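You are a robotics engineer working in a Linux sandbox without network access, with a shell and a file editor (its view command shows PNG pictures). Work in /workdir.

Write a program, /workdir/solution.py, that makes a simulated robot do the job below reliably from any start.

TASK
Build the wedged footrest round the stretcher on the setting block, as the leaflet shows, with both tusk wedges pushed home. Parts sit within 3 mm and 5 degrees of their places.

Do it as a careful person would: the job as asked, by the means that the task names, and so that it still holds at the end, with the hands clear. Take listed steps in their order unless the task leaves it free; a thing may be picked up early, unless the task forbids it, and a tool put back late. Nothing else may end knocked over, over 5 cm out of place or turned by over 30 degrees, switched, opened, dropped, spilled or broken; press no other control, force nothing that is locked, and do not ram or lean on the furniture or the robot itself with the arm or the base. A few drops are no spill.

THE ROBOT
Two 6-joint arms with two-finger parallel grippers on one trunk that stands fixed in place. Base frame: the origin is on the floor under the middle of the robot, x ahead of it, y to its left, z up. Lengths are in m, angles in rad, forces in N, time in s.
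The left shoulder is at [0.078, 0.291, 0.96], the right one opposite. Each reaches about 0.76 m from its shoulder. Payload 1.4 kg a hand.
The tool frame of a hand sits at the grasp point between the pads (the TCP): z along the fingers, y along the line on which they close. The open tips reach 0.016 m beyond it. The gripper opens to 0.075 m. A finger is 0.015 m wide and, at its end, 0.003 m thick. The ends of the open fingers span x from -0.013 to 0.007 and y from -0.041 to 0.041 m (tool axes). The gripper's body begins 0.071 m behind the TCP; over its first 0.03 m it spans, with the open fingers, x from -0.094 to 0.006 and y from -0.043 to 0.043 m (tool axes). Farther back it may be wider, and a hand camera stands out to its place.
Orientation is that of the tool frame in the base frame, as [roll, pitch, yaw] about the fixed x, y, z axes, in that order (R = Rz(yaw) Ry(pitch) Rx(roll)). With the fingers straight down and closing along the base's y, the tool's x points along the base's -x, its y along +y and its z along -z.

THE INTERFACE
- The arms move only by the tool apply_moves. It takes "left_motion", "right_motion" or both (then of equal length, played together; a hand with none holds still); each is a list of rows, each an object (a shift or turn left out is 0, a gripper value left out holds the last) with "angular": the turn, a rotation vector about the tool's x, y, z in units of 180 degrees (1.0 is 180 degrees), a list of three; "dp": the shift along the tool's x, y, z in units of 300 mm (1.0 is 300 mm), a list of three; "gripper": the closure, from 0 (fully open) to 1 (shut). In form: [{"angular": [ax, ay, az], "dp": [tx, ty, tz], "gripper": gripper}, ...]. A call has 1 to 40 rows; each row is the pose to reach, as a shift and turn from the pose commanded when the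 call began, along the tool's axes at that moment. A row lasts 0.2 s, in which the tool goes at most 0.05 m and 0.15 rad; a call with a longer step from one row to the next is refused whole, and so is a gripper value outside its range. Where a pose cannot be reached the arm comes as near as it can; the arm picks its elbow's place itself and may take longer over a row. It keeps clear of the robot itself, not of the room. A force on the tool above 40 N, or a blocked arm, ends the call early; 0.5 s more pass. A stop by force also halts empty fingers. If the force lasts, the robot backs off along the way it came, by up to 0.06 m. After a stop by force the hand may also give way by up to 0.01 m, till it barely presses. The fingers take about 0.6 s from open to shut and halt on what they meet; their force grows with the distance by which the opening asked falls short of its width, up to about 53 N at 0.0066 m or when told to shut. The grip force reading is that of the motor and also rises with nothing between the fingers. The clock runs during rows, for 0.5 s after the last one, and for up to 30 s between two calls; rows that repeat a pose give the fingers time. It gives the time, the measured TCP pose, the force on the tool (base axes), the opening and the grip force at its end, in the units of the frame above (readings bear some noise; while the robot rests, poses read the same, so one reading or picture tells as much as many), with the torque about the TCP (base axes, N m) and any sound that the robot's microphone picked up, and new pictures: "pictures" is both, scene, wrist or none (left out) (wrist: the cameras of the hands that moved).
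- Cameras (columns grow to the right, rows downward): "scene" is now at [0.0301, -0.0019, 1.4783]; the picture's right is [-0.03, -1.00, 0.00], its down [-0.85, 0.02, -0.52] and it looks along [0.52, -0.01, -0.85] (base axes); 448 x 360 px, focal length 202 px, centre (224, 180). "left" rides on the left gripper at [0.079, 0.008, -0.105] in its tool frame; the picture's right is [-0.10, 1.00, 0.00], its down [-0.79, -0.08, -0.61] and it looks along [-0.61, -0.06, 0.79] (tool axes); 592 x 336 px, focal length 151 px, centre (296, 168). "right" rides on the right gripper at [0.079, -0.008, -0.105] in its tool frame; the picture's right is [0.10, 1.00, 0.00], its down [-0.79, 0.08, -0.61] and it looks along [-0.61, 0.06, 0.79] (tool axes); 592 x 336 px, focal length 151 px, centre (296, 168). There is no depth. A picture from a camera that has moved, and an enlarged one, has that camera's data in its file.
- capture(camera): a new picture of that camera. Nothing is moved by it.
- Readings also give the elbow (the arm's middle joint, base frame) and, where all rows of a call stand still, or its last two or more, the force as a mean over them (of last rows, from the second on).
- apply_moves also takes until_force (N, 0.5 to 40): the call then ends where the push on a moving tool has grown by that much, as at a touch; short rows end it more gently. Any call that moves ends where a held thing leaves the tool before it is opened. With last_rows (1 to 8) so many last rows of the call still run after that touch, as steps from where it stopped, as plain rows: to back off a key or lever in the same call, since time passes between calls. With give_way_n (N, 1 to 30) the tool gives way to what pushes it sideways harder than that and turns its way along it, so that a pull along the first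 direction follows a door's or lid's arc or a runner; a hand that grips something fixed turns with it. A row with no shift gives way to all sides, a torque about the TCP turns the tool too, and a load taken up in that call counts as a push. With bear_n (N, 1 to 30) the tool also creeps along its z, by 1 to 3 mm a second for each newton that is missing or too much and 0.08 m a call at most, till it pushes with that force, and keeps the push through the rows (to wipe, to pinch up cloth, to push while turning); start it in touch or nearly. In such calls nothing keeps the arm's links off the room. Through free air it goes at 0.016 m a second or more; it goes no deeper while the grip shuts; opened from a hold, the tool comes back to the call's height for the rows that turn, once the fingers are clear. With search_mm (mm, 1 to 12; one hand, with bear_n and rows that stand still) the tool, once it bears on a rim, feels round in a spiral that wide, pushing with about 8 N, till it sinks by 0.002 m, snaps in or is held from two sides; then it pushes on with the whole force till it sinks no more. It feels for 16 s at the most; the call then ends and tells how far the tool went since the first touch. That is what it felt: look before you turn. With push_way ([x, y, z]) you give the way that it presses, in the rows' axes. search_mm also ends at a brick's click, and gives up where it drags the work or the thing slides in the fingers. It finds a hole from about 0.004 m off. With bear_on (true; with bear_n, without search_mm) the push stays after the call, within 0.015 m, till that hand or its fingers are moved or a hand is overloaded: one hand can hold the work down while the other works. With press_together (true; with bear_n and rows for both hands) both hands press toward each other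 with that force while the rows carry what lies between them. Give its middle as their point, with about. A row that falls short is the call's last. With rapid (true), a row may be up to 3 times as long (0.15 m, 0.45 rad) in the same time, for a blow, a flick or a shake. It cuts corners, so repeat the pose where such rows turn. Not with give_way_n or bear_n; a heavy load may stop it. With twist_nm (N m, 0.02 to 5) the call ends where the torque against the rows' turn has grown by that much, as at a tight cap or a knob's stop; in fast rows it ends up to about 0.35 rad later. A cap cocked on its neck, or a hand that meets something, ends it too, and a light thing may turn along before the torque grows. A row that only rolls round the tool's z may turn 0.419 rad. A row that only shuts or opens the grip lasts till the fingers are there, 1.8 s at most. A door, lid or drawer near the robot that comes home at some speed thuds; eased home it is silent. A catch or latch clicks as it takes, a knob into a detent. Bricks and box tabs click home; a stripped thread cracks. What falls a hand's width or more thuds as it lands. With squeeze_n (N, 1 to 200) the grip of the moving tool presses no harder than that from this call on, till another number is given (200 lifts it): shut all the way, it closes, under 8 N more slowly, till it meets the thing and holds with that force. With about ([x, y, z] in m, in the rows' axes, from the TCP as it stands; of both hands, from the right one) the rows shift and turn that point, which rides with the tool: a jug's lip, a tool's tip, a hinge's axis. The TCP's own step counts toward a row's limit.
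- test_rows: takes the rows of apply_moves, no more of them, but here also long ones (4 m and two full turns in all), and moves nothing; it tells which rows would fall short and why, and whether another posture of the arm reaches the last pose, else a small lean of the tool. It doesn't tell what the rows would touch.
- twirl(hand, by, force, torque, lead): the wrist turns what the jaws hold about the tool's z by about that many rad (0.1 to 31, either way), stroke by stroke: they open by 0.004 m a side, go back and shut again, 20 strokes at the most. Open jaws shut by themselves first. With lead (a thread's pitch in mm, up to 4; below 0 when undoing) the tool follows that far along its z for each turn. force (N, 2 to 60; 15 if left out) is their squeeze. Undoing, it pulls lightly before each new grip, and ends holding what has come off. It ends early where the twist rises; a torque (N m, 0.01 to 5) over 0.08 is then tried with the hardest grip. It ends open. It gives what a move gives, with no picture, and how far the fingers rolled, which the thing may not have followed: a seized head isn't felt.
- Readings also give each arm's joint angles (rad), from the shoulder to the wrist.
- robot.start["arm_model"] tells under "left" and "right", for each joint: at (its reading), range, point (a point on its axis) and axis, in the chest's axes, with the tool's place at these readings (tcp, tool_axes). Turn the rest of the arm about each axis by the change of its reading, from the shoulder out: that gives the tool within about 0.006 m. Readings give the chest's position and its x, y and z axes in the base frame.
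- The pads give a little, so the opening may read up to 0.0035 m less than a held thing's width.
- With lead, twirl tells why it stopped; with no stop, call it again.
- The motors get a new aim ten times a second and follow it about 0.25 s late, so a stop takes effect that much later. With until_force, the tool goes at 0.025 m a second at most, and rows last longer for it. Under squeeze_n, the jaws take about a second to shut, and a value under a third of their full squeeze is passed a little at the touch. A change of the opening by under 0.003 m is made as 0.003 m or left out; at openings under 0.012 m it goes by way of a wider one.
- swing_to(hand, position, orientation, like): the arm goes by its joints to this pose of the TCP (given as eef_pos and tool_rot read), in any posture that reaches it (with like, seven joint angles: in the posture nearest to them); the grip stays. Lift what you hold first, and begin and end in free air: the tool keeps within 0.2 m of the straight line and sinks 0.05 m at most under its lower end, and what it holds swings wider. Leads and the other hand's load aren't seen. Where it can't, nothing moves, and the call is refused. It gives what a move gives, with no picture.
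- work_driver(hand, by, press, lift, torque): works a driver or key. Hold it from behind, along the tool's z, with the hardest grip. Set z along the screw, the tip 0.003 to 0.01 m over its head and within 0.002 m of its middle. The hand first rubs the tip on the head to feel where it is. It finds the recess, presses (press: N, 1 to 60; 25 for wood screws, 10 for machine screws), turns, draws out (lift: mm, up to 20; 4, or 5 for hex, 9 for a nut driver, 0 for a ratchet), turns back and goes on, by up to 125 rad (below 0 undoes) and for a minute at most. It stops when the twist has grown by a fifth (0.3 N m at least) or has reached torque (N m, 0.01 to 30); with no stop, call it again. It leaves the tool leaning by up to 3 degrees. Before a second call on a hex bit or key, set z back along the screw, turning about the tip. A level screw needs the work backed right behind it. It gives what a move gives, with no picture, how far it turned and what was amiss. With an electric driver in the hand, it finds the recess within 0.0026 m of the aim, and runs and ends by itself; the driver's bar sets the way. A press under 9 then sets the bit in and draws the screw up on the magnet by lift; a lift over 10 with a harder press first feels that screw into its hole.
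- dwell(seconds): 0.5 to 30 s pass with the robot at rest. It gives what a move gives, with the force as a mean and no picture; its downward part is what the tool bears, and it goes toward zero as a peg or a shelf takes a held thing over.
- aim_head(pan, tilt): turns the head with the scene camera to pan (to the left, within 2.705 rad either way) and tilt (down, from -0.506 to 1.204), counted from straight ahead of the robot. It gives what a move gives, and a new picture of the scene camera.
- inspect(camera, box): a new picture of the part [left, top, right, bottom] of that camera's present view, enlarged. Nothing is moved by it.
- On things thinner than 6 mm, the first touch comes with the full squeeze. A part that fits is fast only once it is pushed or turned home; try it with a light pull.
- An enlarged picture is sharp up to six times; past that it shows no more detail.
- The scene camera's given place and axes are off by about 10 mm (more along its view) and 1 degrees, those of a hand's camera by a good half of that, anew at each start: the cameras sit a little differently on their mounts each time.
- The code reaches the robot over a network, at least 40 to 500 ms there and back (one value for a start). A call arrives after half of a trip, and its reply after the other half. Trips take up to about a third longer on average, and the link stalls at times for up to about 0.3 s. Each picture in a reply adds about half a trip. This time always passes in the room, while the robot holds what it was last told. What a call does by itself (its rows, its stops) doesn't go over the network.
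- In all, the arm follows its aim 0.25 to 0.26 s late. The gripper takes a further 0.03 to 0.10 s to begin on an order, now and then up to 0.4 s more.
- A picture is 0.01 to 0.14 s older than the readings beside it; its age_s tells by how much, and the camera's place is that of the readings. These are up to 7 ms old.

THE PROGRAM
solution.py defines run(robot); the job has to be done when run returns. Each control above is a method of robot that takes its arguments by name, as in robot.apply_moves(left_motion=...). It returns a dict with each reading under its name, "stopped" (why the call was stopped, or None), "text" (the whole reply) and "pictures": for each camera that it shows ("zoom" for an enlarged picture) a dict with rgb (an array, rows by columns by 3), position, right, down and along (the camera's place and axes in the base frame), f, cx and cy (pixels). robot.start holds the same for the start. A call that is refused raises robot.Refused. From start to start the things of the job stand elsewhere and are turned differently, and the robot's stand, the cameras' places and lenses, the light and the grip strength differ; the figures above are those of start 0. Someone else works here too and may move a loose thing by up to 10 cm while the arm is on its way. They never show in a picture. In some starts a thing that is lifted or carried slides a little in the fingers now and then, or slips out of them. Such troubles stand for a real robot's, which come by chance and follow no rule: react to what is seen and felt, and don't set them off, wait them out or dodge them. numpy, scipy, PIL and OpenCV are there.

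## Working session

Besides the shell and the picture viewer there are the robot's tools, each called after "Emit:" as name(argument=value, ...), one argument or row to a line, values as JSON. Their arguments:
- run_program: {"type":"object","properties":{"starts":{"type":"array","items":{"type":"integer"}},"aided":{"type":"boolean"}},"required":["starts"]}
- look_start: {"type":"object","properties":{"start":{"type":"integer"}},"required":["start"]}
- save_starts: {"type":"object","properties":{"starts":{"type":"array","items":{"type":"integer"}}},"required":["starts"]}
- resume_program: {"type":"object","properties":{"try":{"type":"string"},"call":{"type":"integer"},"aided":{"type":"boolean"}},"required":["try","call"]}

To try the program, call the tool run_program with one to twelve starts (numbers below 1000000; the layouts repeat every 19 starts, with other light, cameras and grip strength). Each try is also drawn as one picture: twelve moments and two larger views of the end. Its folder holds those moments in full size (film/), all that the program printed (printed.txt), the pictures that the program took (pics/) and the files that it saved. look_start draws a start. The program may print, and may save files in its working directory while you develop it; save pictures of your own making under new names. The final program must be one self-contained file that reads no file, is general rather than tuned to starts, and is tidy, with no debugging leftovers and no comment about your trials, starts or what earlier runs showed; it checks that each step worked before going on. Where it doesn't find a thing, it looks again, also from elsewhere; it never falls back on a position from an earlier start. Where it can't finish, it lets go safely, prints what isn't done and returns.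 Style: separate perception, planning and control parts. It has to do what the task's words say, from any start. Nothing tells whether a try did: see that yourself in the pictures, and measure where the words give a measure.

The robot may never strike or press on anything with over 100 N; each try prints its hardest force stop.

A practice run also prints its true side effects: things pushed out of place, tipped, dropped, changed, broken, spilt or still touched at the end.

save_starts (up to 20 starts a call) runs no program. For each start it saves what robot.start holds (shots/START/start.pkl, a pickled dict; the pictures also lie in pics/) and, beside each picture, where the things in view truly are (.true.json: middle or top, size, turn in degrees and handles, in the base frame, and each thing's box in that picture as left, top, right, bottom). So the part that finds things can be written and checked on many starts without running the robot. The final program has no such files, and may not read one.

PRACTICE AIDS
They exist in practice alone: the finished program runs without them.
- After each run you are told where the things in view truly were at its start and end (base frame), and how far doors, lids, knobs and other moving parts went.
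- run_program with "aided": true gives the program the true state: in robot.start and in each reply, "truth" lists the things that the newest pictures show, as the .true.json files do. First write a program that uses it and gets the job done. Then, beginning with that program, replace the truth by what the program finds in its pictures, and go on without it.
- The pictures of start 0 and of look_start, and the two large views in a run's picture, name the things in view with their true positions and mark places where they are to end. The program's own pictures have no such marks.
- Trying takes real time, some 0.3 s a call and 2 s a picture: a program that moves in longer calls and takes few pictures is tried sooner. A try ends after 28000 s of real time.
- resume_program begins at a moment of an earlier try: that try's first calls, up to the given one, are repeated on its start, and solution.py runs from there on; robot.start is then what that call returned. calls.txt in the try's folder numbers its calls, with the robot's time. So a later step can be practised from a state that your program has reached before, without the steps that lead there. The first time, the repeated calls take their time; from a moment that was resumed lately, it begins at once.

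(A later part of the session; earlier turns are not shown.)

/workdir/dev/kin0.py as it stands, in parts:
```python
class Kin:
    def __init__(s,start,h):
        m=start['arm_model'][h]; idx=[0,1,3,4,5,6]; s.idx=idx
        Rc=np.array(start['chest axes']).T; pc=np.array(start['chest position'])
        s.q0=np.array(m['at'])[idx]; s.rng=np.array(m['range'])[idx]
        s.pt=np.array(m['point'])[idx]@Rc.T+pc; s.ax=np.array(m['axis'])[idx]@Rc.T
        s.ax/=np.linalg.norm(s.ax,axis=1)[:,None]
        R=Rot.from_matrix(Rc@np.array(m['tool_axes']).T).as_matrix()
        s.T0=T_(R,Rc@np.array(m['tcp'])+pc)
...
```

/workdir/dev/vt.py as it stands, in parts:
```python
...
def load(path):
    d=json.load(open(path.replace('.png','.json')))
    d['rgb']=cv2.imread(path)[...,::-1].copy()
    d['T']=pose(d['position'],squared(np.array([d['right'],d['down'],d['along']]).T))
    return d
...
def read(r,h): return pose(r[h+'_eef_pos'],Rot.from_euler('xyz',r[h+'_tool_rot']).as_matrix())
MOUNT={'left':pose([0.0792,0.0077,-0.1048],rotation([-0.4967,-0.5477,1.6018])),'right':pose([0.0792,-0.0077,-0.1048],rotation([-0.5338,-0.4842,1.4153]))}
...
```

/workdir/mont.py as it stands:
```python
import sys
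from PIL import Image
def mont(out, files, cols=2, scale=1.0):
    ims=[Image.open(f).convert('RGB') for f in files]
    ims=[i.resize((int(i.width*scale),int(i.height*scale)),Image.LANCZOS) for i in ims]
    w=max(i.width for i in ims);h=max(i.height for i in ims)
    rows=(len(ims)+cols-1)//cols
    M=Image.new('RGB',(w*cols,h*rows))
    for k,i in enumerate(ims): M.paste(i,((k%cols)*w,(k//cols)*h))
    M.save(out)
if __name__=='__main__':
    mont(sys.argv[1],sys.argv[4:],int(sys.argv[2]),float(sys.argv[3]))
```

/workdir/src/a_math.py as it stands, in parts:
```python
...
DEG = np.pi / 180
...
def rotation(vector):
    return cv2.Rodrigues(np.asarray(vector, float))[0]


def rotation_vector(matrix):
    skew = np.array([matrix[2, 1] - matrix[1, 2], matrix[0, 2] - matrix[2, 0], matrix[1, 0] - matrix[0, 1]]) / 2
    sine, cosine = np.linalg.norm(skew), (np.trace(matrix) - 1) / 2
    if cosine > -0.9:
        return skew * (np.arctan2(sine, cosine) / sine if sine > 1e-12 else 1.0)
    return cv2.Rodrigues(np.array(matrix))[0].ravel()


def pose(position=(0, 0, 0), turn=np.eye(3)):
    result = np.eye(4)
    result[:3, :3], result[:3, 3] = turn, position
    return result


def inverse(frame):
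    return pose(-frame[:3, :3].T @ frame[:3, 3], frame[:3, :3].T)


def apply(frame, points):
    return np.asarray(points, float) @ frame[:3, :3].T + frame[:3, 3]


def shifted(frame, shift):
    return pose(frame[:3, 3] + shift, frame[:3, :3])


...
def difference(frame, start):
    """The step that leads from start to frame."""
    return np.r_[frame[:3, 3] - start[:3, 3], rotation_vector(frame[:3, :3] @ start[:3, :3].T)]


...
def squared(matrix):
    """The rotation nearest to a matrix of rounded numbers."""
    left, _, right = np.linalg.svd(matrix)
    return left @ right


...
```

View /workdir/v/a.png

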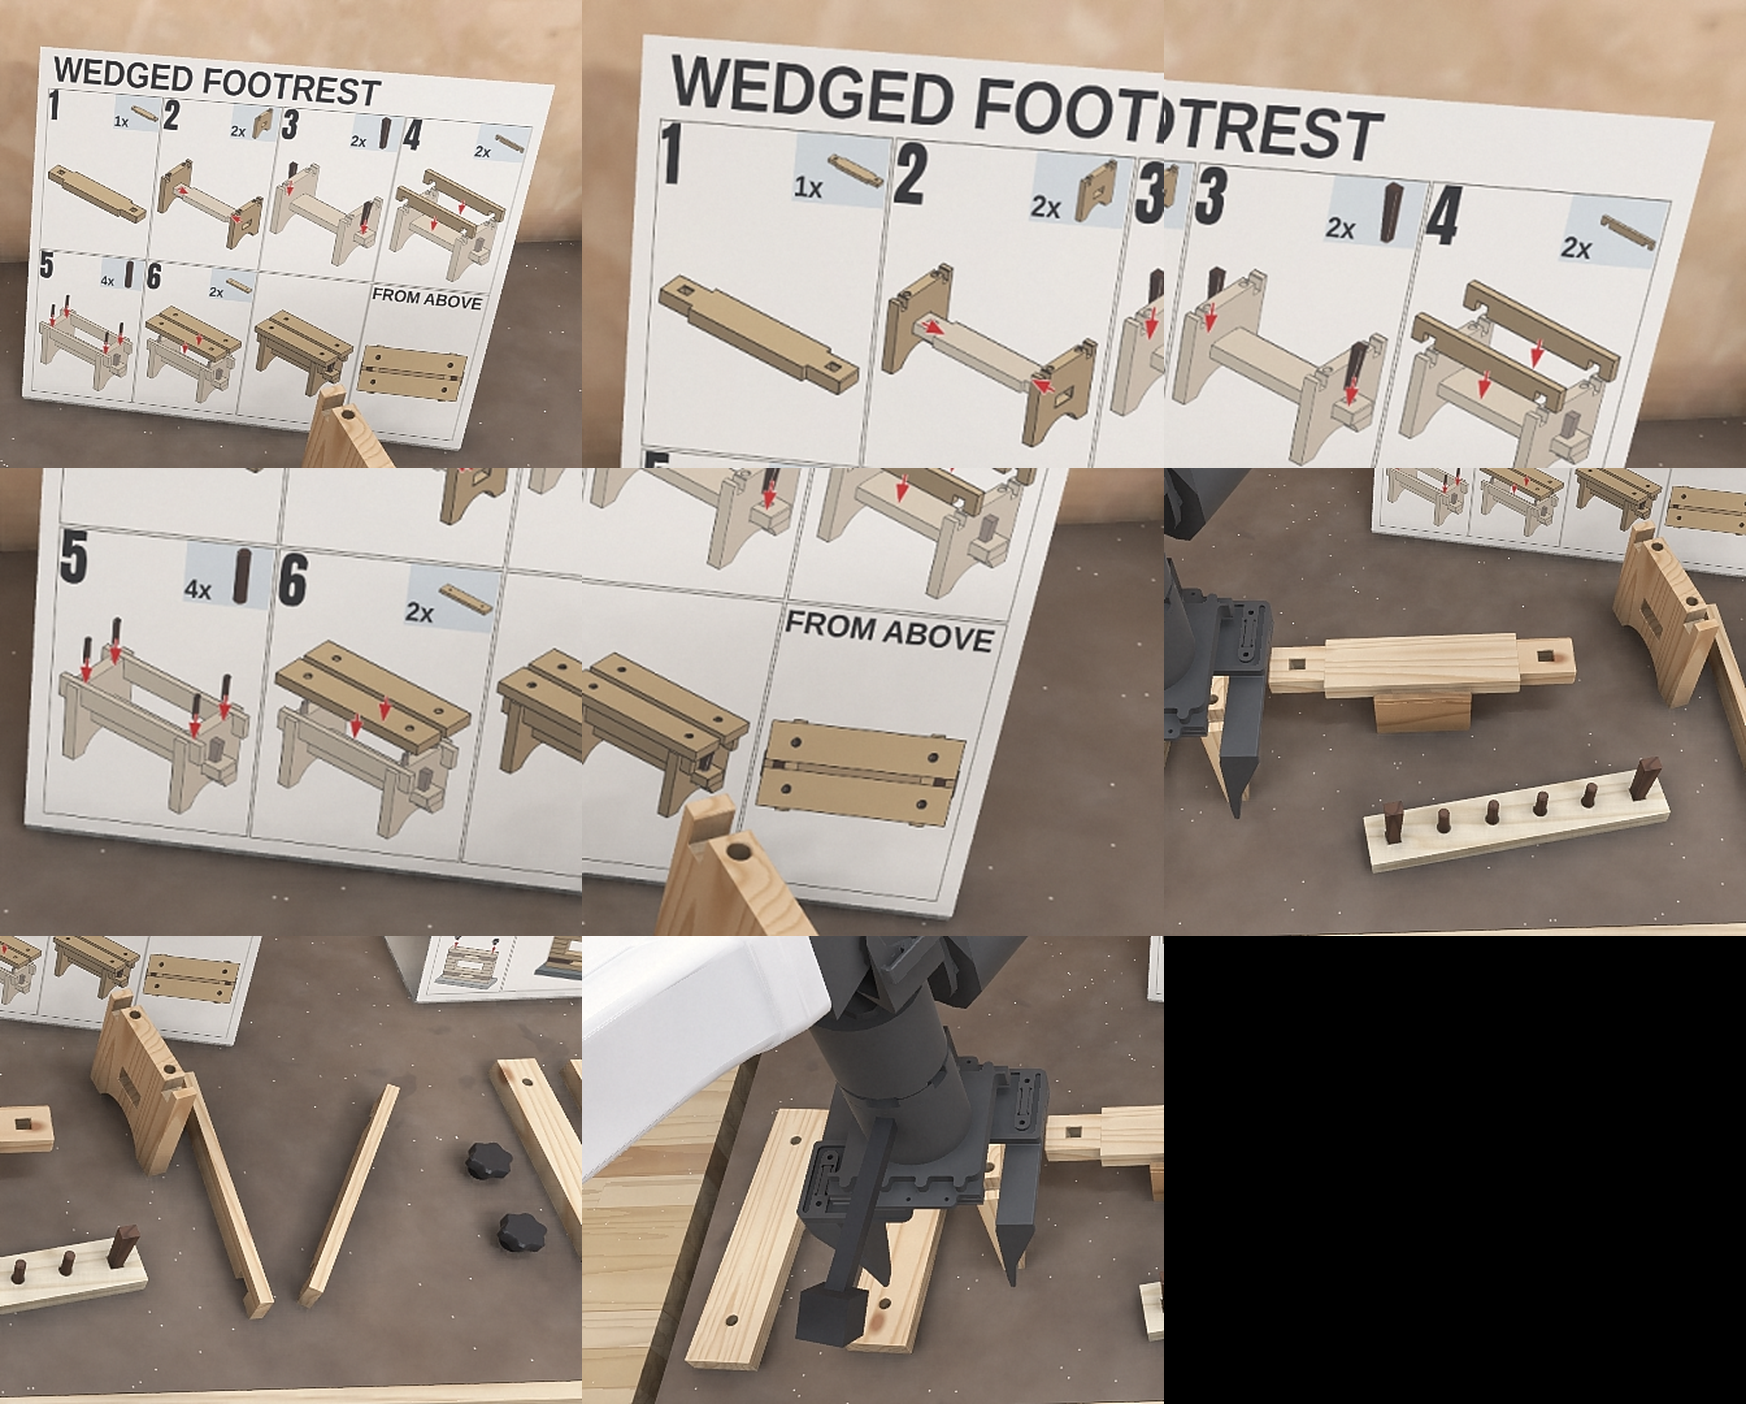

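View /workdir/v/b.png

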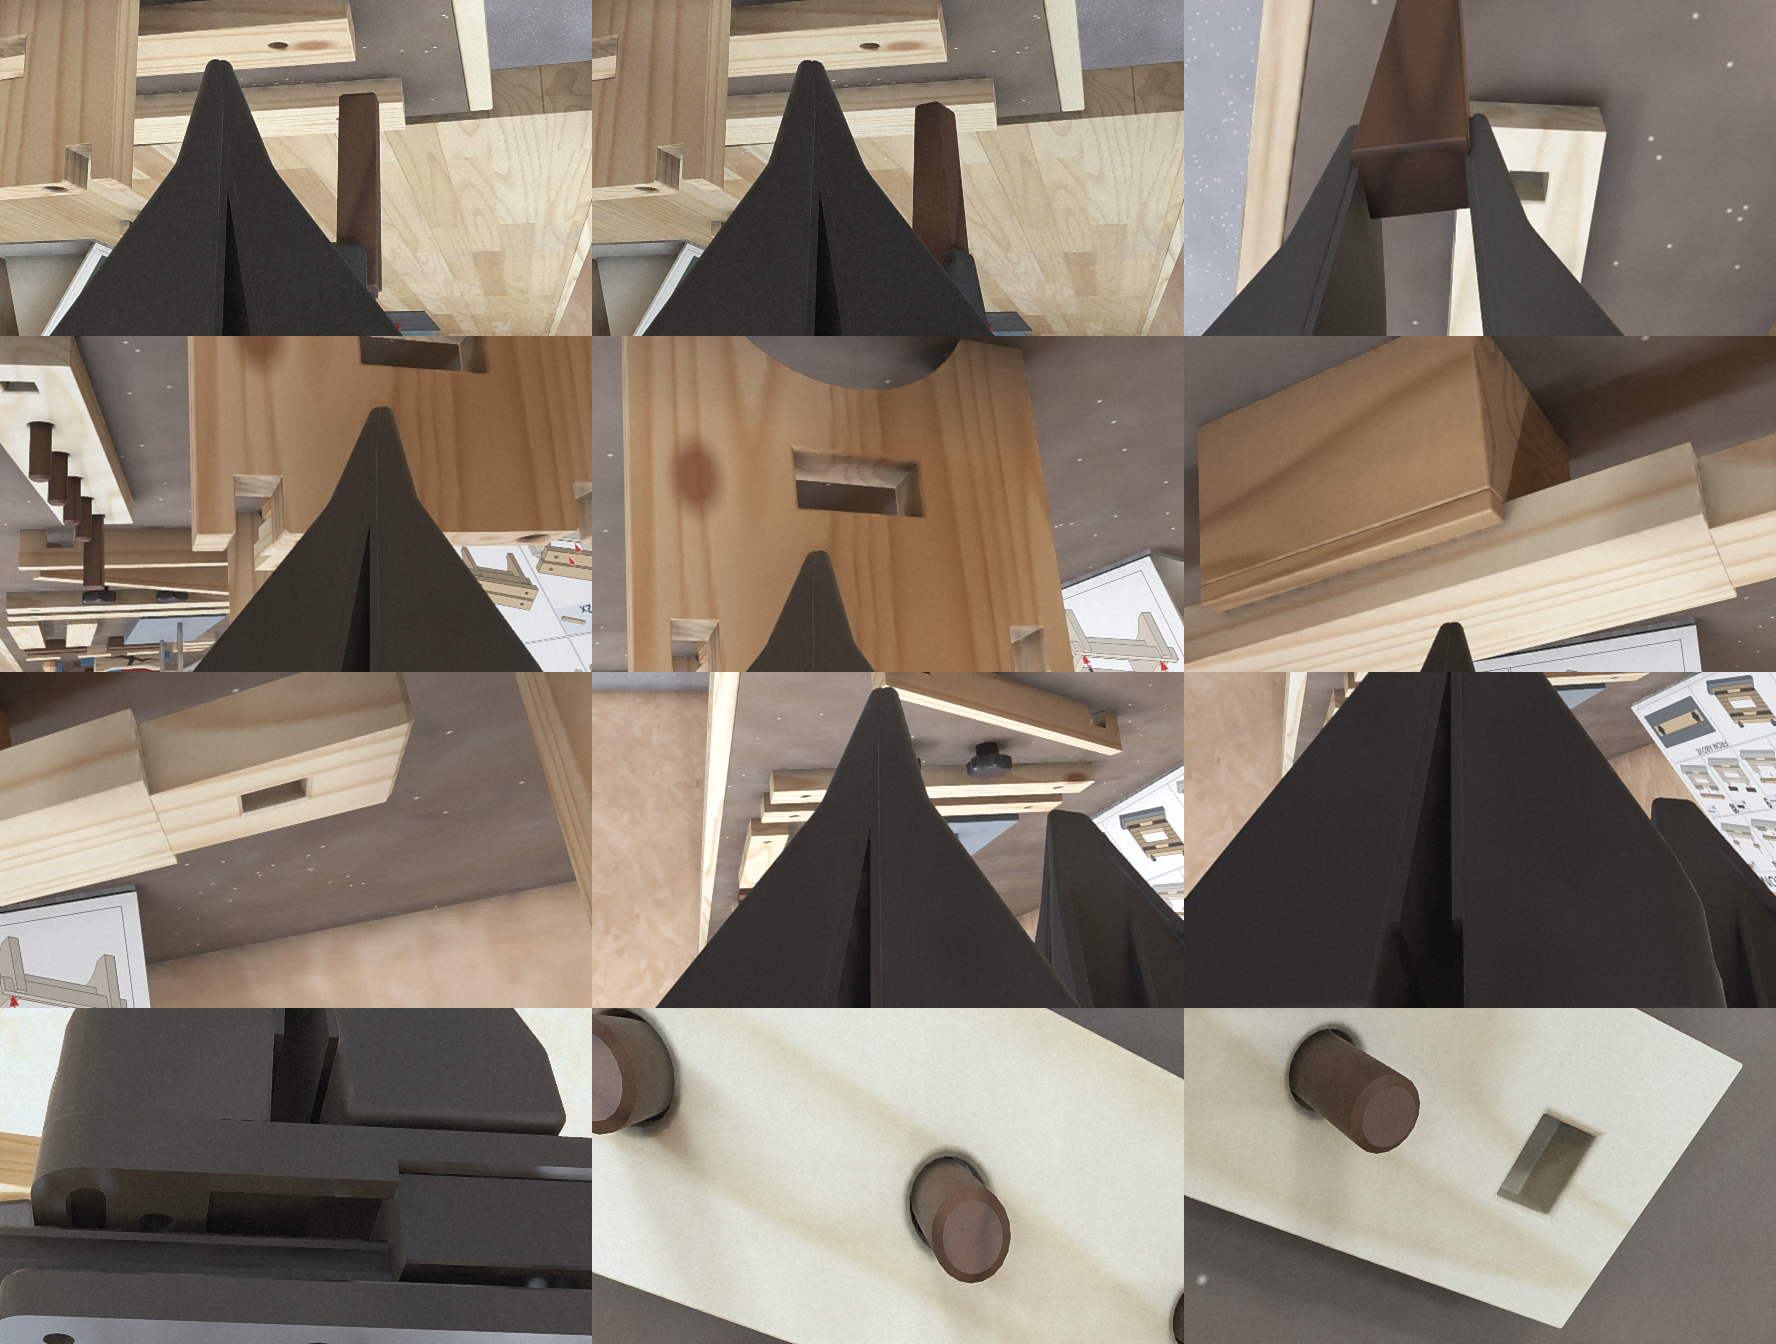

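```bash
cd /workdir; cat > src/k_kin.py <<'E'


# ======================================================================================
# Control: the arms' kinematics
# ======================================================================================

def axis_turns(axis, angles):
    """Turns about the x, y or z axis (0, 1, 2), as 4 by 4 poses, for an array of angles."""
    angles = np.asarray(angles, float)
    first, second = (axis + 1) % 3, (axis + 2) % 3
    result = np.tile(np.eye(4), angles.shape + (1, 1))
    result[..., first, first] = result[..., second, second] = np.cos(angles)
    result[..., second, first], result[..., first, second] = np.sin(angles), -np.sin(angles)
    return result


class Chain:
    """One arm: it swings about the vertical, bends three times in that plane, then leans and rolls the hand."""

    AXES = (2, 1, 1, 1, 0, 2)
    READINGS = [0, 1, 3, 4, 5, 6]

    def __init__(self, start, side):
        model = start["arm_model"][side]
        points, axes = (np.array(model[key])[self.READINGS] for key in ("point", "axis"))
        tool = pose(model["tcp"], squared(np.array(model["tool_axes"]).T))
        wrist = points[5] + axes[5] * ((points[3] - points[5]) @ axes[5] - ((points[3] - points[4]) @ axes[5]))
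        foot = np.r_[points[0, :2], points[1, 2]]
        chest = pose(start["chest position"], squared(np.array(start["chest axes"]).T))
        self.base = chest @ pose(foot)
        lengths = np.linalg.norm(np.diff([foot, *points[1:4], wrist], axis=0), axis=1)
        self.links = [pose(lengths[0] * X), *(pose(length * Z) for length in lengths[1:]), np.eye(4),
                      pose(-apply(inverse(tool), wrist))]
        self.lengths = lengths
        self.ranges = np.tile([-np.inf, np.inf], (6, 1))
        angles, _ = self.solve(chest @ tool)
        own_axes = self.joint_axes(angles)[1] @ chest[:3, :3]
        self.signs = np.sign((own_axes * axes).sum(axis=1))
        self.zeros = angles - self.signs * np.array(model["at"])[self.READINGS]
        self.ranges = np.sort(self.zeros[:, None] + self.signs[:, None] * np.array(model["range"])[self.READINGS])

    def frames(self, angles):
        """The frames at the six joints and of the tool, for one set of angles or an array of them."""
        angles, frame, result = np.asarray(angles, float), self.base, []
        for joint, (axis, link) in enumerate(zip(self.AXES, self.links)):
            result.append(frame @ axis_turns(axis, angles[..., joint]))
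            frame = result[-1] @ link
        return np.stack(result + [frame], axis=-3)

    def tool(self, angles):
        return self.frames(angles)[..., 6, :, :]

    def joint_axes(self, angles):
        frames = self.frames(angles)
        return frames[:6, :3, 3], frames[np.arange(6), :3, self.AXES], frames[6]

    def jacobian(self, angles):
        points, axes, tool = self.joint_axes(angles)
        return np.vstack([np.cross(axes, tool[:3, 3] - points).T, axes.T])

    def solve(self, tools):
        """The angles for these tool poses, and the room (rad) left to the nearest limit; below 0 is out of reach."""
        hand = inverse(self.base) @ tools @ inverse(self.links[5])
        wrist, along = hand[..., :3, 3], hand[..., :3, 2]
        offset, upper, fore, last = self.lengths
        swing = np.arctan2(wrist[..., 1], wrist[..., 0])
        outward = along[..., 0] * np.cos(swing) + along[..., 1] * np.sin(swing)
        sideways = along[..., 1] * np.cos(swing) - along[..., 0] * np.sin(swing)
        pitch = np.arctan2(outward, along[..., 2]) % (2 * np.pi)
        out = np.hypot(wrist[..., 0], wrist[..., 1]) - offset - last * np.sin(pitch)
        up = wrist[..., 2] - last * np.cos(pitch)
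        cosine = (out ** 2 + up ** 2 - upper ** 2 - fore ** 2) / (2 * upper * fore)
        elbow = np.arccos(np.clip(cosine, -1, 1))
        shoulder = np.arctan2(out, up) - np.arctan2(fore * np.sin(elbow), upper + fore * np.cos(elbow))
        lean = -np.arcsin(np.clip(sideways, -1, 1))
        rest = np.swapaxes(axis_turns(2, swing) @ axis_turns(1, pitch) @ axis_turns(0, lean), -1, -2) @ hand
        roll = np.arctan2(rest[..., 1, 0], rest[..., 0, 0])
        angles = np.stack([swing, shoulder, elbow, pitch - shoulder - elbow, lean, roll], axis=-1)
        room = np.minimum(angles - self.ranges[:, 0], self.ranges[:, 1] - angles).min(axis=-1)
        return angles, np.where(cosine > 1, 1 - cosine, np.minimum(room, elbow / 2))

    def from_reading(self, reading):
        return self.zeros + self.signs * np.array(reading)[self.READINGS]
E
cat > dev/t6.py <<'E'
exec(open('vt.py').read()); exec(open('../src/k_kin.py').read())
for s in(0,1,2,7):
    st=pickle.load(open(f'../shots/{s}/start.pkl','rb'))
    for h in MOUNT:
        c=Chain(st,h); print(s,h,c.lengths,c.links[5][:3,3],c.signs,c.zeros,c.base[:3,3])
print(c.ranges)
for R in('004','005'):
    L=pickle.load(open(f'../runs/{R}_start0/log.pkl','rb')); st=L[0]['r']
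    for h in MOUNT:
        c=Chain(st,h); E=[]
        for l in L:
            if h+'_eef_pos' in l['r']:
                q=c.from_reading(l['r'][h+'_joint angles']); E.append(np.r_[difference(c.tool(q),read(l['r'],h)),c.solve(read(l['r'],h))[0]-q])
        print(R,h,np.mean(E,0)*1e3,np.std(E,0)*1e3)
for s in range(19):
    t=json.load(open(f'../shots/{s}/pics/000_scene.true.json'))['things']
    for h in MOUNT:
        for x in json.load(open(f'../shots/{s}/pics/000_{h}.true.json'))['things']:
            if not any(x['centre']==y['centre'] for y in t): t.append(x)
    f=lambda n:' '.join(f"({x['centre'][0]*1e3:.0f},{x['centre'][1]*1e3:.0f},{x['yaw']:.0f})" for x in t if x['name']==n)
    print(s,'S',f('tenoned stretcher'),'L',f('leg board'),'R',f('notched rail'),'T',f('tread board'),'H',f('peg holder'))
E
cd dev; python3 t6.py
```

```text
0 left [0.02   0.264  0.2522 0.074 ] [ 0.044  -0.      0.1663] [-1.  1.  1.  1. -1. -1.] [-0.0001  0.0003 -0.2408  0.2404  1.5707  0.    ] [0.0599 0.3    0.9602]
0 right [0.02   0.264  0.2522 0.074 ] [ 0.044  -0.0001  0.1662] [1. 1. 1. 1. 1. 1.] [ 0.0001 -0.     -0.2402  0.2402 -1.5708  0.    ] [ 0.0601 -0.3     0.9602]
1 left [0.02   0.264  0.2522 0.074 ] [0.044  0.     0.1663] [-1.  1.  1.  1. -1. -1.] [-0.0002  0.0002 -0.2404  0.2402  1.5707 -0.0001] [0.06   0.2998 0.9599]
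1 right [0.02   0.2639 0.2523 0.074 ] [ 0.044  -0.      0.1663] [1. 1. 1. 1. 1. 1.] [ 0.0001 -0.0002 -0.2402  0.2403 -1.5707  0.    ] [ 0.06   -0.3002  0.9599]
2 left [0.02   0.264  0.2523 0.074 ] [0.0441 0.     0.1662] [-1.  1.  1.  1. -1. -1.] [ 0.      0.0001 -0.2402  0.2402  1.5709  0.    ] [0.0599 0.3002 0.9601]
2 right [0.02   0.264  0.2522 0.0739] [0.044  0.     0.1663] [1. 1. 1. 1. 1. 1.] [-0.     -0.0002 -0.2397  0.24   -1.5707 -0.0001] [ 0.0599 -0.2998  0.9601]
7 left [0.02   0.264  0.2522 0.074 ] [ 0.044  -0.0001  0.1663] [-1.  1.  1.  1. -1. -1.] [ 0.0002  0.     -0.2401  0.2402  1.5708  0.0001] [0.0598 0.3001 0.96  ]
7 right [0.02   0.264  0.2522 0.074 ] [0.044  0.     0.1663] [1. 1. 1. 1. 1. 1.] [-0.0001  0.0001 -0.2405  0.2404 -1.5709  0.    ] [ 0.0598 -0.2999  0.96  ]
[[-2.5832  3.0193]
 [-1.5357  2.0596]
 [-0.2056  2.8138]
 [-1.2955  1.7763]
 [-1.536   1.5358]
 [-2.0594  2.0595]]
004 left [ 0.0756  0.1101  0.1776  0.046  -0.5723  0.3076 -0.2068  0.6325 -0.3347  0.1256  0.3756  0.058 ] [0.1777 0.2451 0.2935 0.8872 0.8033 1.116  0.7059 0.8804 1.1849 1.0215 0.8    0.9497]
004 right [ 0.0945 -0.0511  0.245  -0.285   0.2445  0.5764  0.1931 -0.3649  1.5716 -1.7291  0.0109  0.8392] [0.1713 0.1707 0.2932 0.835  0.958  0.9956 0.6283 0.9584 1.5206 1.554  0.9148 0.9823]
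005 left [-0.0922  0.1313  0.1707  0.0734  0.1234  0.4822 -0.3634  0.4204  0.0286 -0.6008  0.1032  0.1293] [0.3208 0.2579 0.2771 0.8962 1.1326 1.0912 0.7339 0.7752 1.2634 1.0807 0.9303 0.8783]
005 right [-0.01    0.1148  0.2737 -0.1349 -0.1427  0.4158 -0.413   0.0333  1.0339 -1.0549  0.0331 -0.001 ] [0.2517 0.1803 0.2585 1.0404 0.9893 0.8709 0.776  0.6843 1.0709 1.2549 1.1941 0.8819]
0 S (551,0,-90) L (512,180,-86) (600,-232,-74) R (507,-302,4) (499,-423,148) T (503,277,-5) (491,414,-4) H (412,-80,-81)
1 S (451,50,-90) L (429,239,-106) (473,-190,-69) R (359,-359,162) (344,-264,8) T (410,337,-3) (375,437,8) H (329,-63,-95)
2 S (401,100,-90) L (296,305,-84) (448,-79,-99) R (343,-167,8) (477,-232,-1) T (315,370,-1) (399,516,4) H (298,92,-78)
3 S (551,-150,-90) L (567,29,-94) (563,-381,-80) R (389,-435,59) (609,-158,101) T (481,113,-5) (500,250,6) H (407,-84,-82)
4 S (501,100,-90) L (439,296,-100) (605,-113,-61) R (437,-225,165) (463,-335,-173) T (421,393,-8) (437,497,179) H (382,103,-99)
5 S (451,50,-90) L (420,233,-88) (427,-135,-79) R (373,-253,11) (397,-389,-169) T (490,319,-5) (525,435,9) H (287,-19,-77)
6 S (401,-50,-90) L (387,146,-89) (406,-252,-87) R (402,-345,17) (413,-469,-177) T (338,206,2) (347,351,7) H (275,-13,-122)
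7 S (501,0,-90) L (452,230,-98) (555,-211,-98) R (446,-275,0) (519,-409,47) T (416,344,20) (528,112,5) H 
8 S (501,0,-90) L (443,186,-100) (466,-184,-91) R (418,-244,9) (626,-427,86) T (423,255,0) (414,345,-5) H (328,-52,-88)
9 S (451,-100,-90) L (534,109,-105) (497,-280,-98) R (378,-371,-12) (423,-528,21) T (403,190,0) (475,292,-11) H (311,-97,-64)
10 S (451,0,-90) L (445,198,-90) (496,-204,-94) R (349,-309,-9) (527,-419,160) T (377,279,-2) (443,405,-11) H (334,25,-118)
11 S (501,50,-90) L (371,199,-88) (410,-175,-62) R (514,-402,20) (409,-276,175) T (467,332,-10) (515,433,179) H (383,37,-91)
12 S (551,0,-90) L (654,176,-86) (555,-235,-52) R (465,-28,-91) (479,-382,-153) T (491,293,0) (563,370,0) H (383,65,-93)
13 S (501,50,-90) L (423,247,-76) (555,-164,-74) R (415,-243,-8) (495,-322,180) T (446,322,0) (453,441,-9) H (372,35,-70)
14 S (551,-50,-90) L (599,147,-84) (508,-287,-57) R (454,12,95) (509,-391,1) T (449,229,3) (484,320,-5) H (345,-44,-91)
15 S (451,-50,-90) L (519,177,-89) (464,-257,-84) R (350,-447,-18) (431,-331,-12) T (381,265,-175) (436,366,-5) H (330,-102,-91)
16 S (451,-100,-90) L (453,77,-96) (338,-304,-73) R (474,-415,-2) (406,-225,12) T (377,181,-2) (378,268,-2) H (331,-9,-85)
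17 S (551,100,-90) L (553,275,-85) (618,-77,-98) R (536,-221,180) (500,-364,11) T (532,389,15) (505,529,-5) H (354,167,-94)
18 S (401,0,-90) L (513,176,-95) (466,-206,-54) R (381,-307,6) (329,-365,176) T (398,266,3) (322,363,175) H (221,-117,-87)
```

```bash
cd /workdir; python3 mont.py v/a.png 3 1.0 runs/005_start0/pics/{035_right,036_zoom,037_right,040_right,041_zoom,044_right,045_zoom,078_right,105_left}.png
```

```text
(no output)
```

View /workdir/v/a.png

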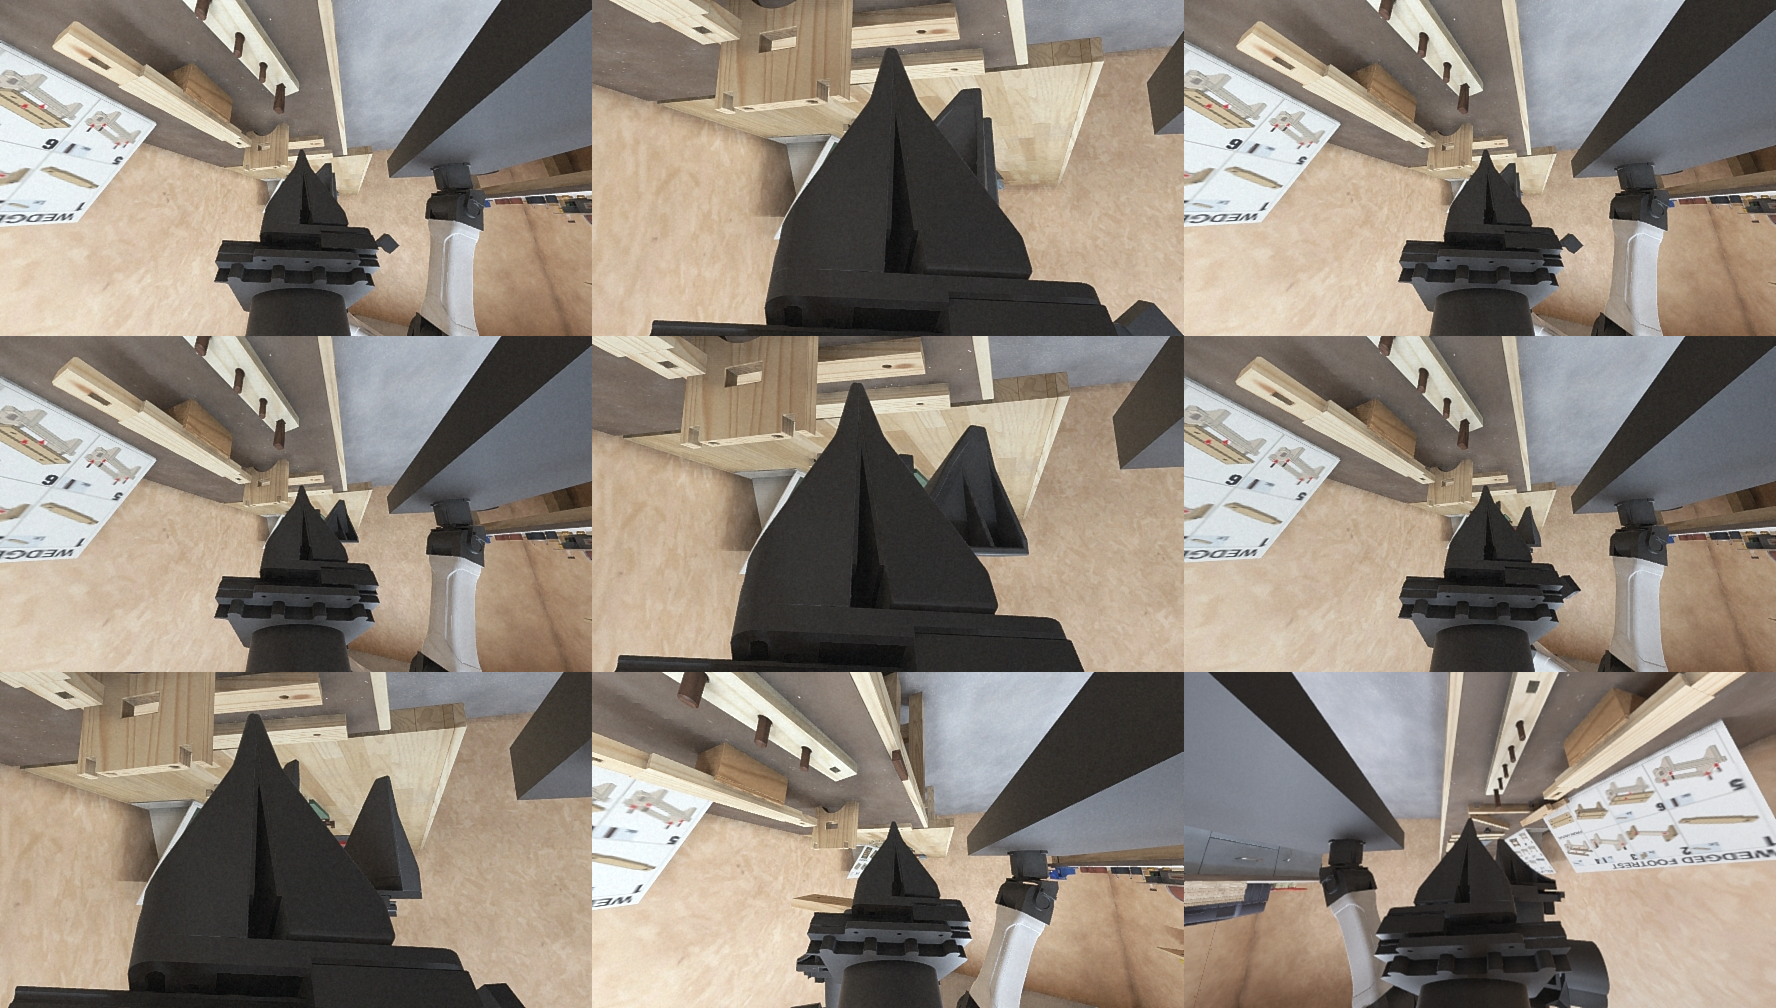

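```bash
cd /workdir/dev; cat > t7.py <<'E'
exec(open('vt.py').read()); exec(open('../src/k_kin.py').read())
st=pickle.load(open(f'../shots/0/start.pkl','rb')); C={h:Chain(st,h) for h in MOUNT}
DOWN=np.diag([-1.,1,-1])
def ori(yaw=0,tilt=0,roll=0): return rotation(Z*yaw*DEG)@rotation(-Y*tilt*DEG)@rotation(X*roll*DEG)@DOWN
# largest x reachable with closing axis along x
for z in(0.86,0.89):
  print('z',z)
  for dy in(0.05,0.1,0.15,0.2,0.25,0.3):
    out=[]
    for yaw,tilt in((-90,0),(-90,20),(-90,40),(-90,60),(-90,75),(90,0),(90,-20),(90,-40),(-90,-20)):
        xs=np.arange(0.4,0.75,0.002); T=np.array([pose([x,0.3-dy,z],ori(yaw,tilt)) for x in xs]); r=C['left'].solve(T)[1]
        out.append(f"{yaw}/{tilt}:{xs[r>0.05].max()*1e3 if (r>0.05).any() else 0:.0f}")
    print(dy,' '.join(out))
for roll in(5,10,15):
    out=[]
    for dy in(0.05,0.1,0.15,0.2,0.25,0.3):
        xs=np.arange(0.4,0.75,0.002); T=np.array([pose([x,0.3-dy,0.88],rotation(-Y*roll*DEG)@ori(-90,40)) for x in xs]); r=C['left'].solve(T)[1]
        out.append(f"{xs[r>0.05].max()*1e3:.0f}")
    print('roll',roll,out)
E
python3 t7.py
```

```text
z 0.86
0.05 -90/0:564 -90/20:572 -90/40:570 -90/60:544 -90/75:0 90/0:572 90/-20:574 90/-40:566 -90/-20:544
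0.1 -90/0:552 -90/20:570 -90/40:580 -90/60:578 -90/75:538 90/0:568 90/-20:580 90/-40:582 -90/-20:520
0.15 -90/0:534 -90/20:562 -90/40:582 -90/60:592 -90/75:592 90/0:560 90/-20:582 90/-40:590 -90/-20:486
0.2 -90/0:510 -90/20:550 -90/40:578 -90/60:598 -90/75:612 90/0:548 90/-20:576 90/-40:592 -90/-20:442
0.25 -90/0:480 -90/20:530 -90/40:568 -90/60:600 -90/75:624 90/0:528 90/-20:568 90/-40:590 -90/-20:0
0.3 -90/0:440 -90/20:506 -90/40:554 -90/60:594 -90/75:624 90/0:0 90/-20:552 90/-40:584 -90/-20:0
z 0.89
0.05 -90/0:548 -90/20:558 -90/40:556 -90/60:524 -90/75:0 90/0:558 90/-20:562 90/-40:556 -90/-20:528
0.1 -90/0:536 -90/20:558 -90/40:568 -90/60:566 -90/75:518 90/0:554 90/-20:570 90/-40:576 -90/-20:500
0.15 -90/0:518 -90/20:552 -90/40:572 -90/60:586 -90/75:588 90/0:546 90/-20:572 90/-40:586 -90/-20:462
0.2 -90/0:494 -90/20:540 -90/40:568 -90/60:592 -90/75:608 90/0:532 90/-20:568 90/-40:588 -90/-20:414
0.25 -90/0:462 -90/20:520 -90/40:560 -90/60:592 -90/75:620 90/0:512 90/-20:558 90/-40:586 -90/-20:0
0.3 -90/0:420 -90/20:494 -90/40:544 -90/60:588 -90/75:622 90/0:0 90/-20:544 90/-40:578 -90/-20:0
roll 5 ['588', '596', '596', '592', '582', '568']
roll 10 ['610', '616', '616', '612', '602', '588']
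roll 15 ['630', '636', '636', '632', '622', '606']
```

```bash
cd /workdir; cat > dev/rec.py <<'E'


import pickle as _pickle, time as _time, zlib as _zlib
np.set_printoptions(precision=4, suppress=True, linewidth=170)
class Rec:
    """dev only: records every call"""
    def __init__(s, robot):
        s.r=robot; s.start=robot.start; s.Refused=robot.Refused; s.log=[]; s.note('start',{},robot.start); s.tag={}
    def note(s,name,kw,r):
        d={k:v for k,v in r.items() if k!='pictures'}
        d['pictures']={c:{k:(cv2.imencode('.png',np.ascontiguousarray(v[...,:3]))[1] if k=='rgb' else v) for k,v in p.items()} for c,p in (r.get('pictures') or {}).items()}
        s.log.append(dict(name=name,kw=kw,r=d,tag=dict(getattr(s,'tag',{}))))
    def __getattr__(s,name):
        f=getattr(s.r,name)
        def call(**kw):
            r=f(**kw); s.note(name,kw,r); return r
        return call
    def save(s): _pickle.dump(s.log,open('log.pkl','wb'))
E
cat > dev/e4.py <<'E'
from scipy.spatial.transform import Rotation as Rot
DOWN=np.diag([-1.,1,-1])
def ori(yaw=0,tilt=0,roll=0): return rotation(Z*yaw*DEG)@rotation(-Y*tilt*DEG)@rotation(X*roll*DEG)@DOWN
def read(r,h): return pose(r[h+'_eef_pos'],Rot.from_euler('xyz',r[h+'_tool_rot']).as_matrix())
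def run(robot):
    R=Rec(robot)
    try: body(R)
    finally: R.save()
def body(R):
    C={h:Chain(R.start,h) for h in('left','right')}; Q={}
    def swing(h,T):
        q=C[h].solve(T)[0]; like=np.zeros(7); like[Chain.READINGS]=(q-C[h].zeros)*C[h].signs
        R.tag={'q':{h:q}}; t=_time.time()
        r=R.swing_to(hand=h,position=list(map(float,T[:3,3])),orientation=list(map(float,Rot.from_matrix(T[:3,:3]).as_euler('xyz'))),like=list(map(float,like)))
        Q[h]=q; print('swing',h,r['clock'],round(_time.time()-t,2),(C[h].solve(read(r,h))[0]-q)*1e3,r['stopped']); return r
    def go(goals,n=None,hold=0,**kw):
        if n is None:
            n=1
            for h,q in goals.items():
                T=C[h].tool(np.linspace(Q[h],q,21)); d=np.array([difference(a,b) for a,b in zip(T[1:],T[:-1])])
                n=max(n,int(np.ceil(20*max(np.linalg.norm(d[:,:3],axis=1).max()/0.04,np.linalg.norm(d[:,3:],axis=1).max()/0.13))))
        a={}
        for h,q in goals.items():
            T=inverse(C[h].tool(Q[h]))@C[h].tool(np.linspace(Q[h],q,n+1)[1:])
            rows=[{'dp':list(map(float,t[:3,3]/0.3)),'angular':list(map(float,rotation_vector(t[:3,:3])/np.pi))} for t in T]
            a[h+'_motion']=rows+[rows[-1]]*hold; Q[h]=q.copy()
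        R.tag={'q':dict(goals)}
        r=R.apply_moves(**a,**kw)
        for h,q in goals.items(): print(len(R.log)-1,h,r['clock'],np.round((C[h].solve(read(r,h))[0]-q)*1e3,1),r[h+'_wrist_force'],r['stopped'] or '', 'SHORT' if 'reach' in r['text'] else '')
        return r
    sg={'left':1,'right':-1}
    park={h:pose([0.15,sg[h]*0.55,1.0],ori(sg[h]*60)) for h in C}
    for h in C:
        r=swing(h,shifted(read(R.start,h),[0,0,0.001]))
    print(r['text'])
    go({h:C[h].solve(park[h])[0] for h in C})
    R.capture(camera='scene')
    for box in([110,110,260,230],[230,110,380,230]): R.inspect(camera='scene',box=box)
    rng=np.random.default_rng(1)
    for h in C:
        k=0
        while k<16:
            yaw=rng.choice([0,0,-90,-90,90,rng.uniform(-60,60)])*sg[h]; tilt=rng.uniform(-25,0) if yaw*sg[h]==90 else rng.uniform(0,42)
            T=pose([rng.uniform(0.3,0.56),sg[h]*rng.uniform(-0.08,0.3),rng.uniform(0.93,0.96)],ori(yaw,tilt))
            q,room=C[h].solve(T)
            if room<0.1: continue
            path=C[h].tool(np.linspace(Q[h],q,20))
            if path[:,2,3].min()<0.925 or path[:,0,3].max()>0.58: continue
            go({h:q},pictures='wrist'); k+=1
            if k in(5,11):
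                for j in range(6):
                    for s in(1,-1):
                        q2=q.copy(); q2[j]+=s*0.04; go({h:q2}); go({h:q},pictures='wrist')
        go({h:C[h].solve(park[h])[0]})
    q0={h:C[h].solve(pose([0.42,sg[h]*0.2,0.95],ori(0,20)))[0] for h in C}
    go(q0)
    for step in(0.002,0.004):
        x=0
        for s in [1]*9+[-1]*12+[1]*3:
            x+=s*step; go({h:q0[h]+x*np.array([1,1,-1,1,1,1]) for h in C})
    for i in range(12):
        d=rng.normal(0,0.02,6); go({h:q0[h]+d for h in C},n=[1,3,6][i%3]); r=R.dwell(seconds=1.0)
        print('   dwell',[np.round((C[h].solve(read(r,h))[0]-Q[h])*1e3,1) for h in C])
E
cat src/a_math.py src/k_kin.py dev/rec.py dev/e4.py > solution.py
```

```text
(no output)
```

Emit:
run_program(
  starts=[0,1,4],
  aided=true,
)

```text
start 0: the program crashed; ended at 0 s after 0 calls; force stops 0; side effects: none; picture: runs/006_start0/film.png
truly, at the start (base frame, m): leg board middle [0.512, 0.18, 0.8], turned -86.0 degrees; tusk wedge middle [0.395, 0.027, 0.777], turned -81.0 degrees; notched rail middle [0.507, -0.302, 0.756], turned 4.0 degrees; tread board middle [0.503, 0.277, 0.749], turned -5.0 degrees; leg board middle [0.6, -0.232, 0.8], turned -74.0 degrees; tusk wedge middle [0.43, -0.194, 0.777], turned -81.0 degrees; notched rail middle [0.499, -0.423, 0.756], turned 148.0 degrees; tread board middle [0.491, 0.414, 0.749], turned -4.0 degrees; walnut peg middle [0.401, -0.015, 0.766], turned -81.0 degrees; walnut peg middle [0.409, -0.059, 0.766], turned -81.0 degrees; walnut peg middle [0.416, -0.102, 0.766], turned -81.0 degrees; walnut peg middle [0.423, -0.145, 0.766], turned -81.0 degrees; star knob middle [0.446, -0.56, 0.752], turned 90.0 degrees; tenoned stretcher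 middle [0.551, 0.0, 0.799], turned -90.0 degrees; peg holder middle [0.412, -0.08, 0.749], turned -81.0 degrees; star knob middle [0.526, -0.56, 0.752], turned 90.0 degrees
truly, at the end (base frame, m): leg board middle [0.512, 0.18, 0.8], turned -86.0 degrees; tusk wedge middle [0.395, 0.027, 0.777], turned -81.0 degrees; notched rail middle [0.507, -0.302, 0.756], turned 4.0 degrees; tread board middle [0.503, 0.277, 0.749], turned -5.0 degrees; leg board middle [0.6, -0.232, 0.8], turned -74.0 degrees; tusk wedge middle [0.43, -0.194, 0.777], turned -81.0 degrees; notched rail middle [0.499, -0.423, 0.756], turned 148.0 degrees; tread board middle [0.491, 0.414, 0.749], turned -4.0 degrees; walnut peg middle [0.401, -0.015, 0.766], turned -81.0 degrees; walnut peg middle [0.409, -0.059, 0.766], turned -81.0 degrees; walnut peg middle [0.416, -0.102, 0.766], turned -81.0 degrees; walnut peg middle [0.423, -0.145, 0.766], turned -81.0 degrees; star knob middle [0.446, -0.56, 0.752], turned 90.0 degrees; tenoned stretcher middle [0.551, 0.0, 0.799], turned -90.0 degrees; peg holder middle [0.412, -0.08, 0.749], turned -81.0 degrees; star knob middle [0.526, -0.56, 0.752], turned 90.0 degrees
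Traceback (most recent call last):
  File "solution.py", line 189, in run
    R=Rec(robot)
  File "solution.py", line 173, in __init__
    s.r=robot; s.start=robot.start; s.Refused=robot.Refused; s.log=[]; s.note('start',{},robot.start); s.tag={}
                                                                       ~~~~~~^^^^^^^^^^^^^^^^^^^^^^^^
  File "solution.py", line 177, in note
    s.log.append(dict(name=name,kw=kw,r=d,tag=dict(getattr(s,'tag',{}))))
                                              ~~~~^^^^^^^^^^^^^^^^^^^^^
TypeError: 'function' object is not iterable

start 1: the program crashed; ended at 0 s after 0 calls; force stops 0; side effects: none; picture: runs/006_start1/film.png
truly, at the start (base frame, m): leg board middle [0.429, 0.239, 0.8], turned -106.0 degrees; tusk wedge middle [0.338, 0.046, 0.777], turned -95.0 degrees; notched rail middle [0.359, -0.359, 0.756], turned 162.0 degrees; tread board middle [0.41, 0.337, 0.749], turned -3.0 degrees; leg board middle [0.473, -0.19, 0.8], turned -69.0 degrees; tusk wedge middle [0.32, -0.177, 0.777], turned -95.0 degrees; notched rail middle [0.344, -0.264, 0.756], turned 8.0 degrees; tread board middle [0.375, 0.437, 0.749], turned 8.0 degrees; walnut peg middle [0.335, 0.003, 0.766], turned -95.0 degrees; walnut peg middle [0.331, -0.041, 0.766], turned -95.0 degrees; walnut peg middle [0.327, -0.085, 0.766], turned -95.0 degrees; walnut peg middle [0.324, -0.129, 0.766], turned -95.0 degrees; peg holder middle [0.329, -0.063, 0.749], turned -95.0 degrees; tenoned stretcher middle [0.451, 0.05, 0.799], turned -90.0 degrees; leaflet middle [0.689, -0.089, 0.873], turned -99.0 degrees
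truly, at the end (base frame, m): leg board middle [0.429, 0.239, 0.8], turned -106.0 degrees; tusk wedge middle [0.338, 0.046, 0.777], turned -95.0 degrees; notched rail middle [0.359, -0.359, 0.756], turned 162.0 degrees; tread board middle [0.41, 0.337, 0.749], turned -3.0 degrees; leg board middle [0.473, -0.19, 0.8], turned -69.0 degrees; tusk wedge middle [0.32, -0.177, 0.777], turned -95.0 degrees; notched rail middle [0.344, -0.264, 0.756], turned 8.0 degrees; tread board middle [0.375, 0.437, 0.749], turned 8.0 degrees; walnut peg middle [0.335, 0.003, 0.766], turned -95.0 degrees; walnut peg middle [0.331, -0.041, 0.766], turned -95.0 degrees; walnut peg middle [0.327, -0.085, 0.766], turned -95.0 degrees; walnut peg middle [0.324, -0.129, 0.766], turned -95.0 degrees; peg holder middle [0.329, -0.063, 0.749], turned -95.0 degrees; tenoned stretcher middle [0.451, 0.05, 0.799], turned -90.0 degrees; leaflet middle [0.689, -0.089, 0.873], turned -99.0 degrees
Traceback (most recent call last):
  File "solution.py", line 189, in run
    R=Rec(robot)
  File "solution.py", line 173, in __init__
    s.r=robot; s.start=robot.start; s.Refused=robot.Refused; s.log=[]; s.note('start',{},robot.start); s.tag={}
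                                                                       ~~~~~~^^^^^^^^^^^^^^^^^^^^^^^^
  File "solution.py", line 177, in note
    s.log.append(dict(name=name,kw=kw,r=d,tag=dict(getattr(s,'tag',{}))))
                                              ~~~~^^^^^^^^^^^^^^^^^^^^^
TypeError: 'function' object is not iterable

start 4: the program crashed; ended at 0 s after 0 calls; force stops 0; side effects: none; picture: runs/006_start4/film.png
truly, at the start (base frame, m): leg board middle [0.439, 0.296, 0.8], turned -100.0 degrees; tusk wedge middle [0.399, 0.211, 0.777], turned -99.0 degrees; notched rail middle [0.437, -0.225, 0.756], turned 165.0 degrees; tread board middle [0.421, 0.393, 0.749], turned -8.0 degrees; leg board middle [0.605, -0.113, 0.8], turned -61.0 degrees; tusk wedge middle [0.364, -0.01, 0.777], turned -99.0 degrees; notched rail middle [0.463, -0.335, 0.756], turned -173.0 degrees; tread board middle [0.437, 0.497, 0.749], turned 179.0 degrees; walnut peg middle [0.392, 0.168, 0.766], turned -99.0 degrees; walnut peg middle [0.385, 0.125, 0.766], turned -99.0 degrees; walnut peg middle [0.378, 0.081, 0.766], turned -99.0 degrees; walnut peg middle [0.371, 0.038, 0.766], turned -99.0 degrees; peg holder middle [0.382, 0.103, 0.749], turned -99.0 degrees; tenoned stretcher middle [0.501, 0.1, 0.799], turned -90.0 degrees
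truly, at the end (base frame, m): leg board middle [0.439, 0.296, 0.8], turned -100.0 degrees; tusk wedge middle [0.399, 0.211, 0.777], turned -99.0 degrees; notched rail middle [0.437, -0.225, 0.756], turned 165.0 degrees; tread board middle [0.421, 0.393, 0.749], turned -8.0 degrees; leg board middle [0.605, -0.113, 0.8], turned -61.0 degrees; tusk wedge middle [0.364, -0.01, 0.777], turned -99.0 degrees; notched rail middle [0.463, -0.335, 0.756], turned -173.0 degrees; tread board middle [0.437, 0.497, 0.749], turned 179.0 degrees; walnut peg middle [0.392, 0.168, 0.766], turned -99.0 degrees; walnut peg middle [0.385, 0.125, 0.766], turned -99.0 degrees; walnut peg middle [0.378, 0.081, 0.766], turned -99.0 degrees; walnut peg middle [0.371, 0.038, 0.766], turned -99.0 degrees; peg holder middle [0.382, 0.103, 0.749], turned -99.0 degrees; tenoned stretcher middle [0.501, 0.1, 0.799], turned -90.0 degrees
Traceback (most recent call last):
  File "solution.py", line 189, in run
    R=Rec(robot)
  File "solution.py", line 173, in __init__
    s.r=robot; s.start=robot.start; s.Refused=robot.Refused; s.log=[]; s.note('start',{},robot.start); s.tag={}
                                                                       ~~~~~~^^^^^^^^^^^^^^^^^^^^^^^^
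  File "solution.py", line 177, in note
    s.log.append(dict(name=name,kw=kw,r=d,tag=dict(getattr(s,'tag',{}))))
                                              ~~~~^^^^^^^^^^^^^^^^^^^^^
TypeError: 'function' object is not iterable
```

```bash
cd /workdir; sed -i "s/s.log=\[\]; s.note('start',{},robot.start); s.tag={}/s.log=[]; s.tag={}; s.note('start',{},robot.start)/" dev/rec.py
sed -i "s/^    R=Rec(robot)/    import sys; sys.stdout=open('dbg.txt','w',buffering=1); R=Rec(robot)/" dev/e4.py
cat src/a_math.py src/k_kin.py dev/rec.py dev/e4.py > solution.py
```

```text
(no output)
```

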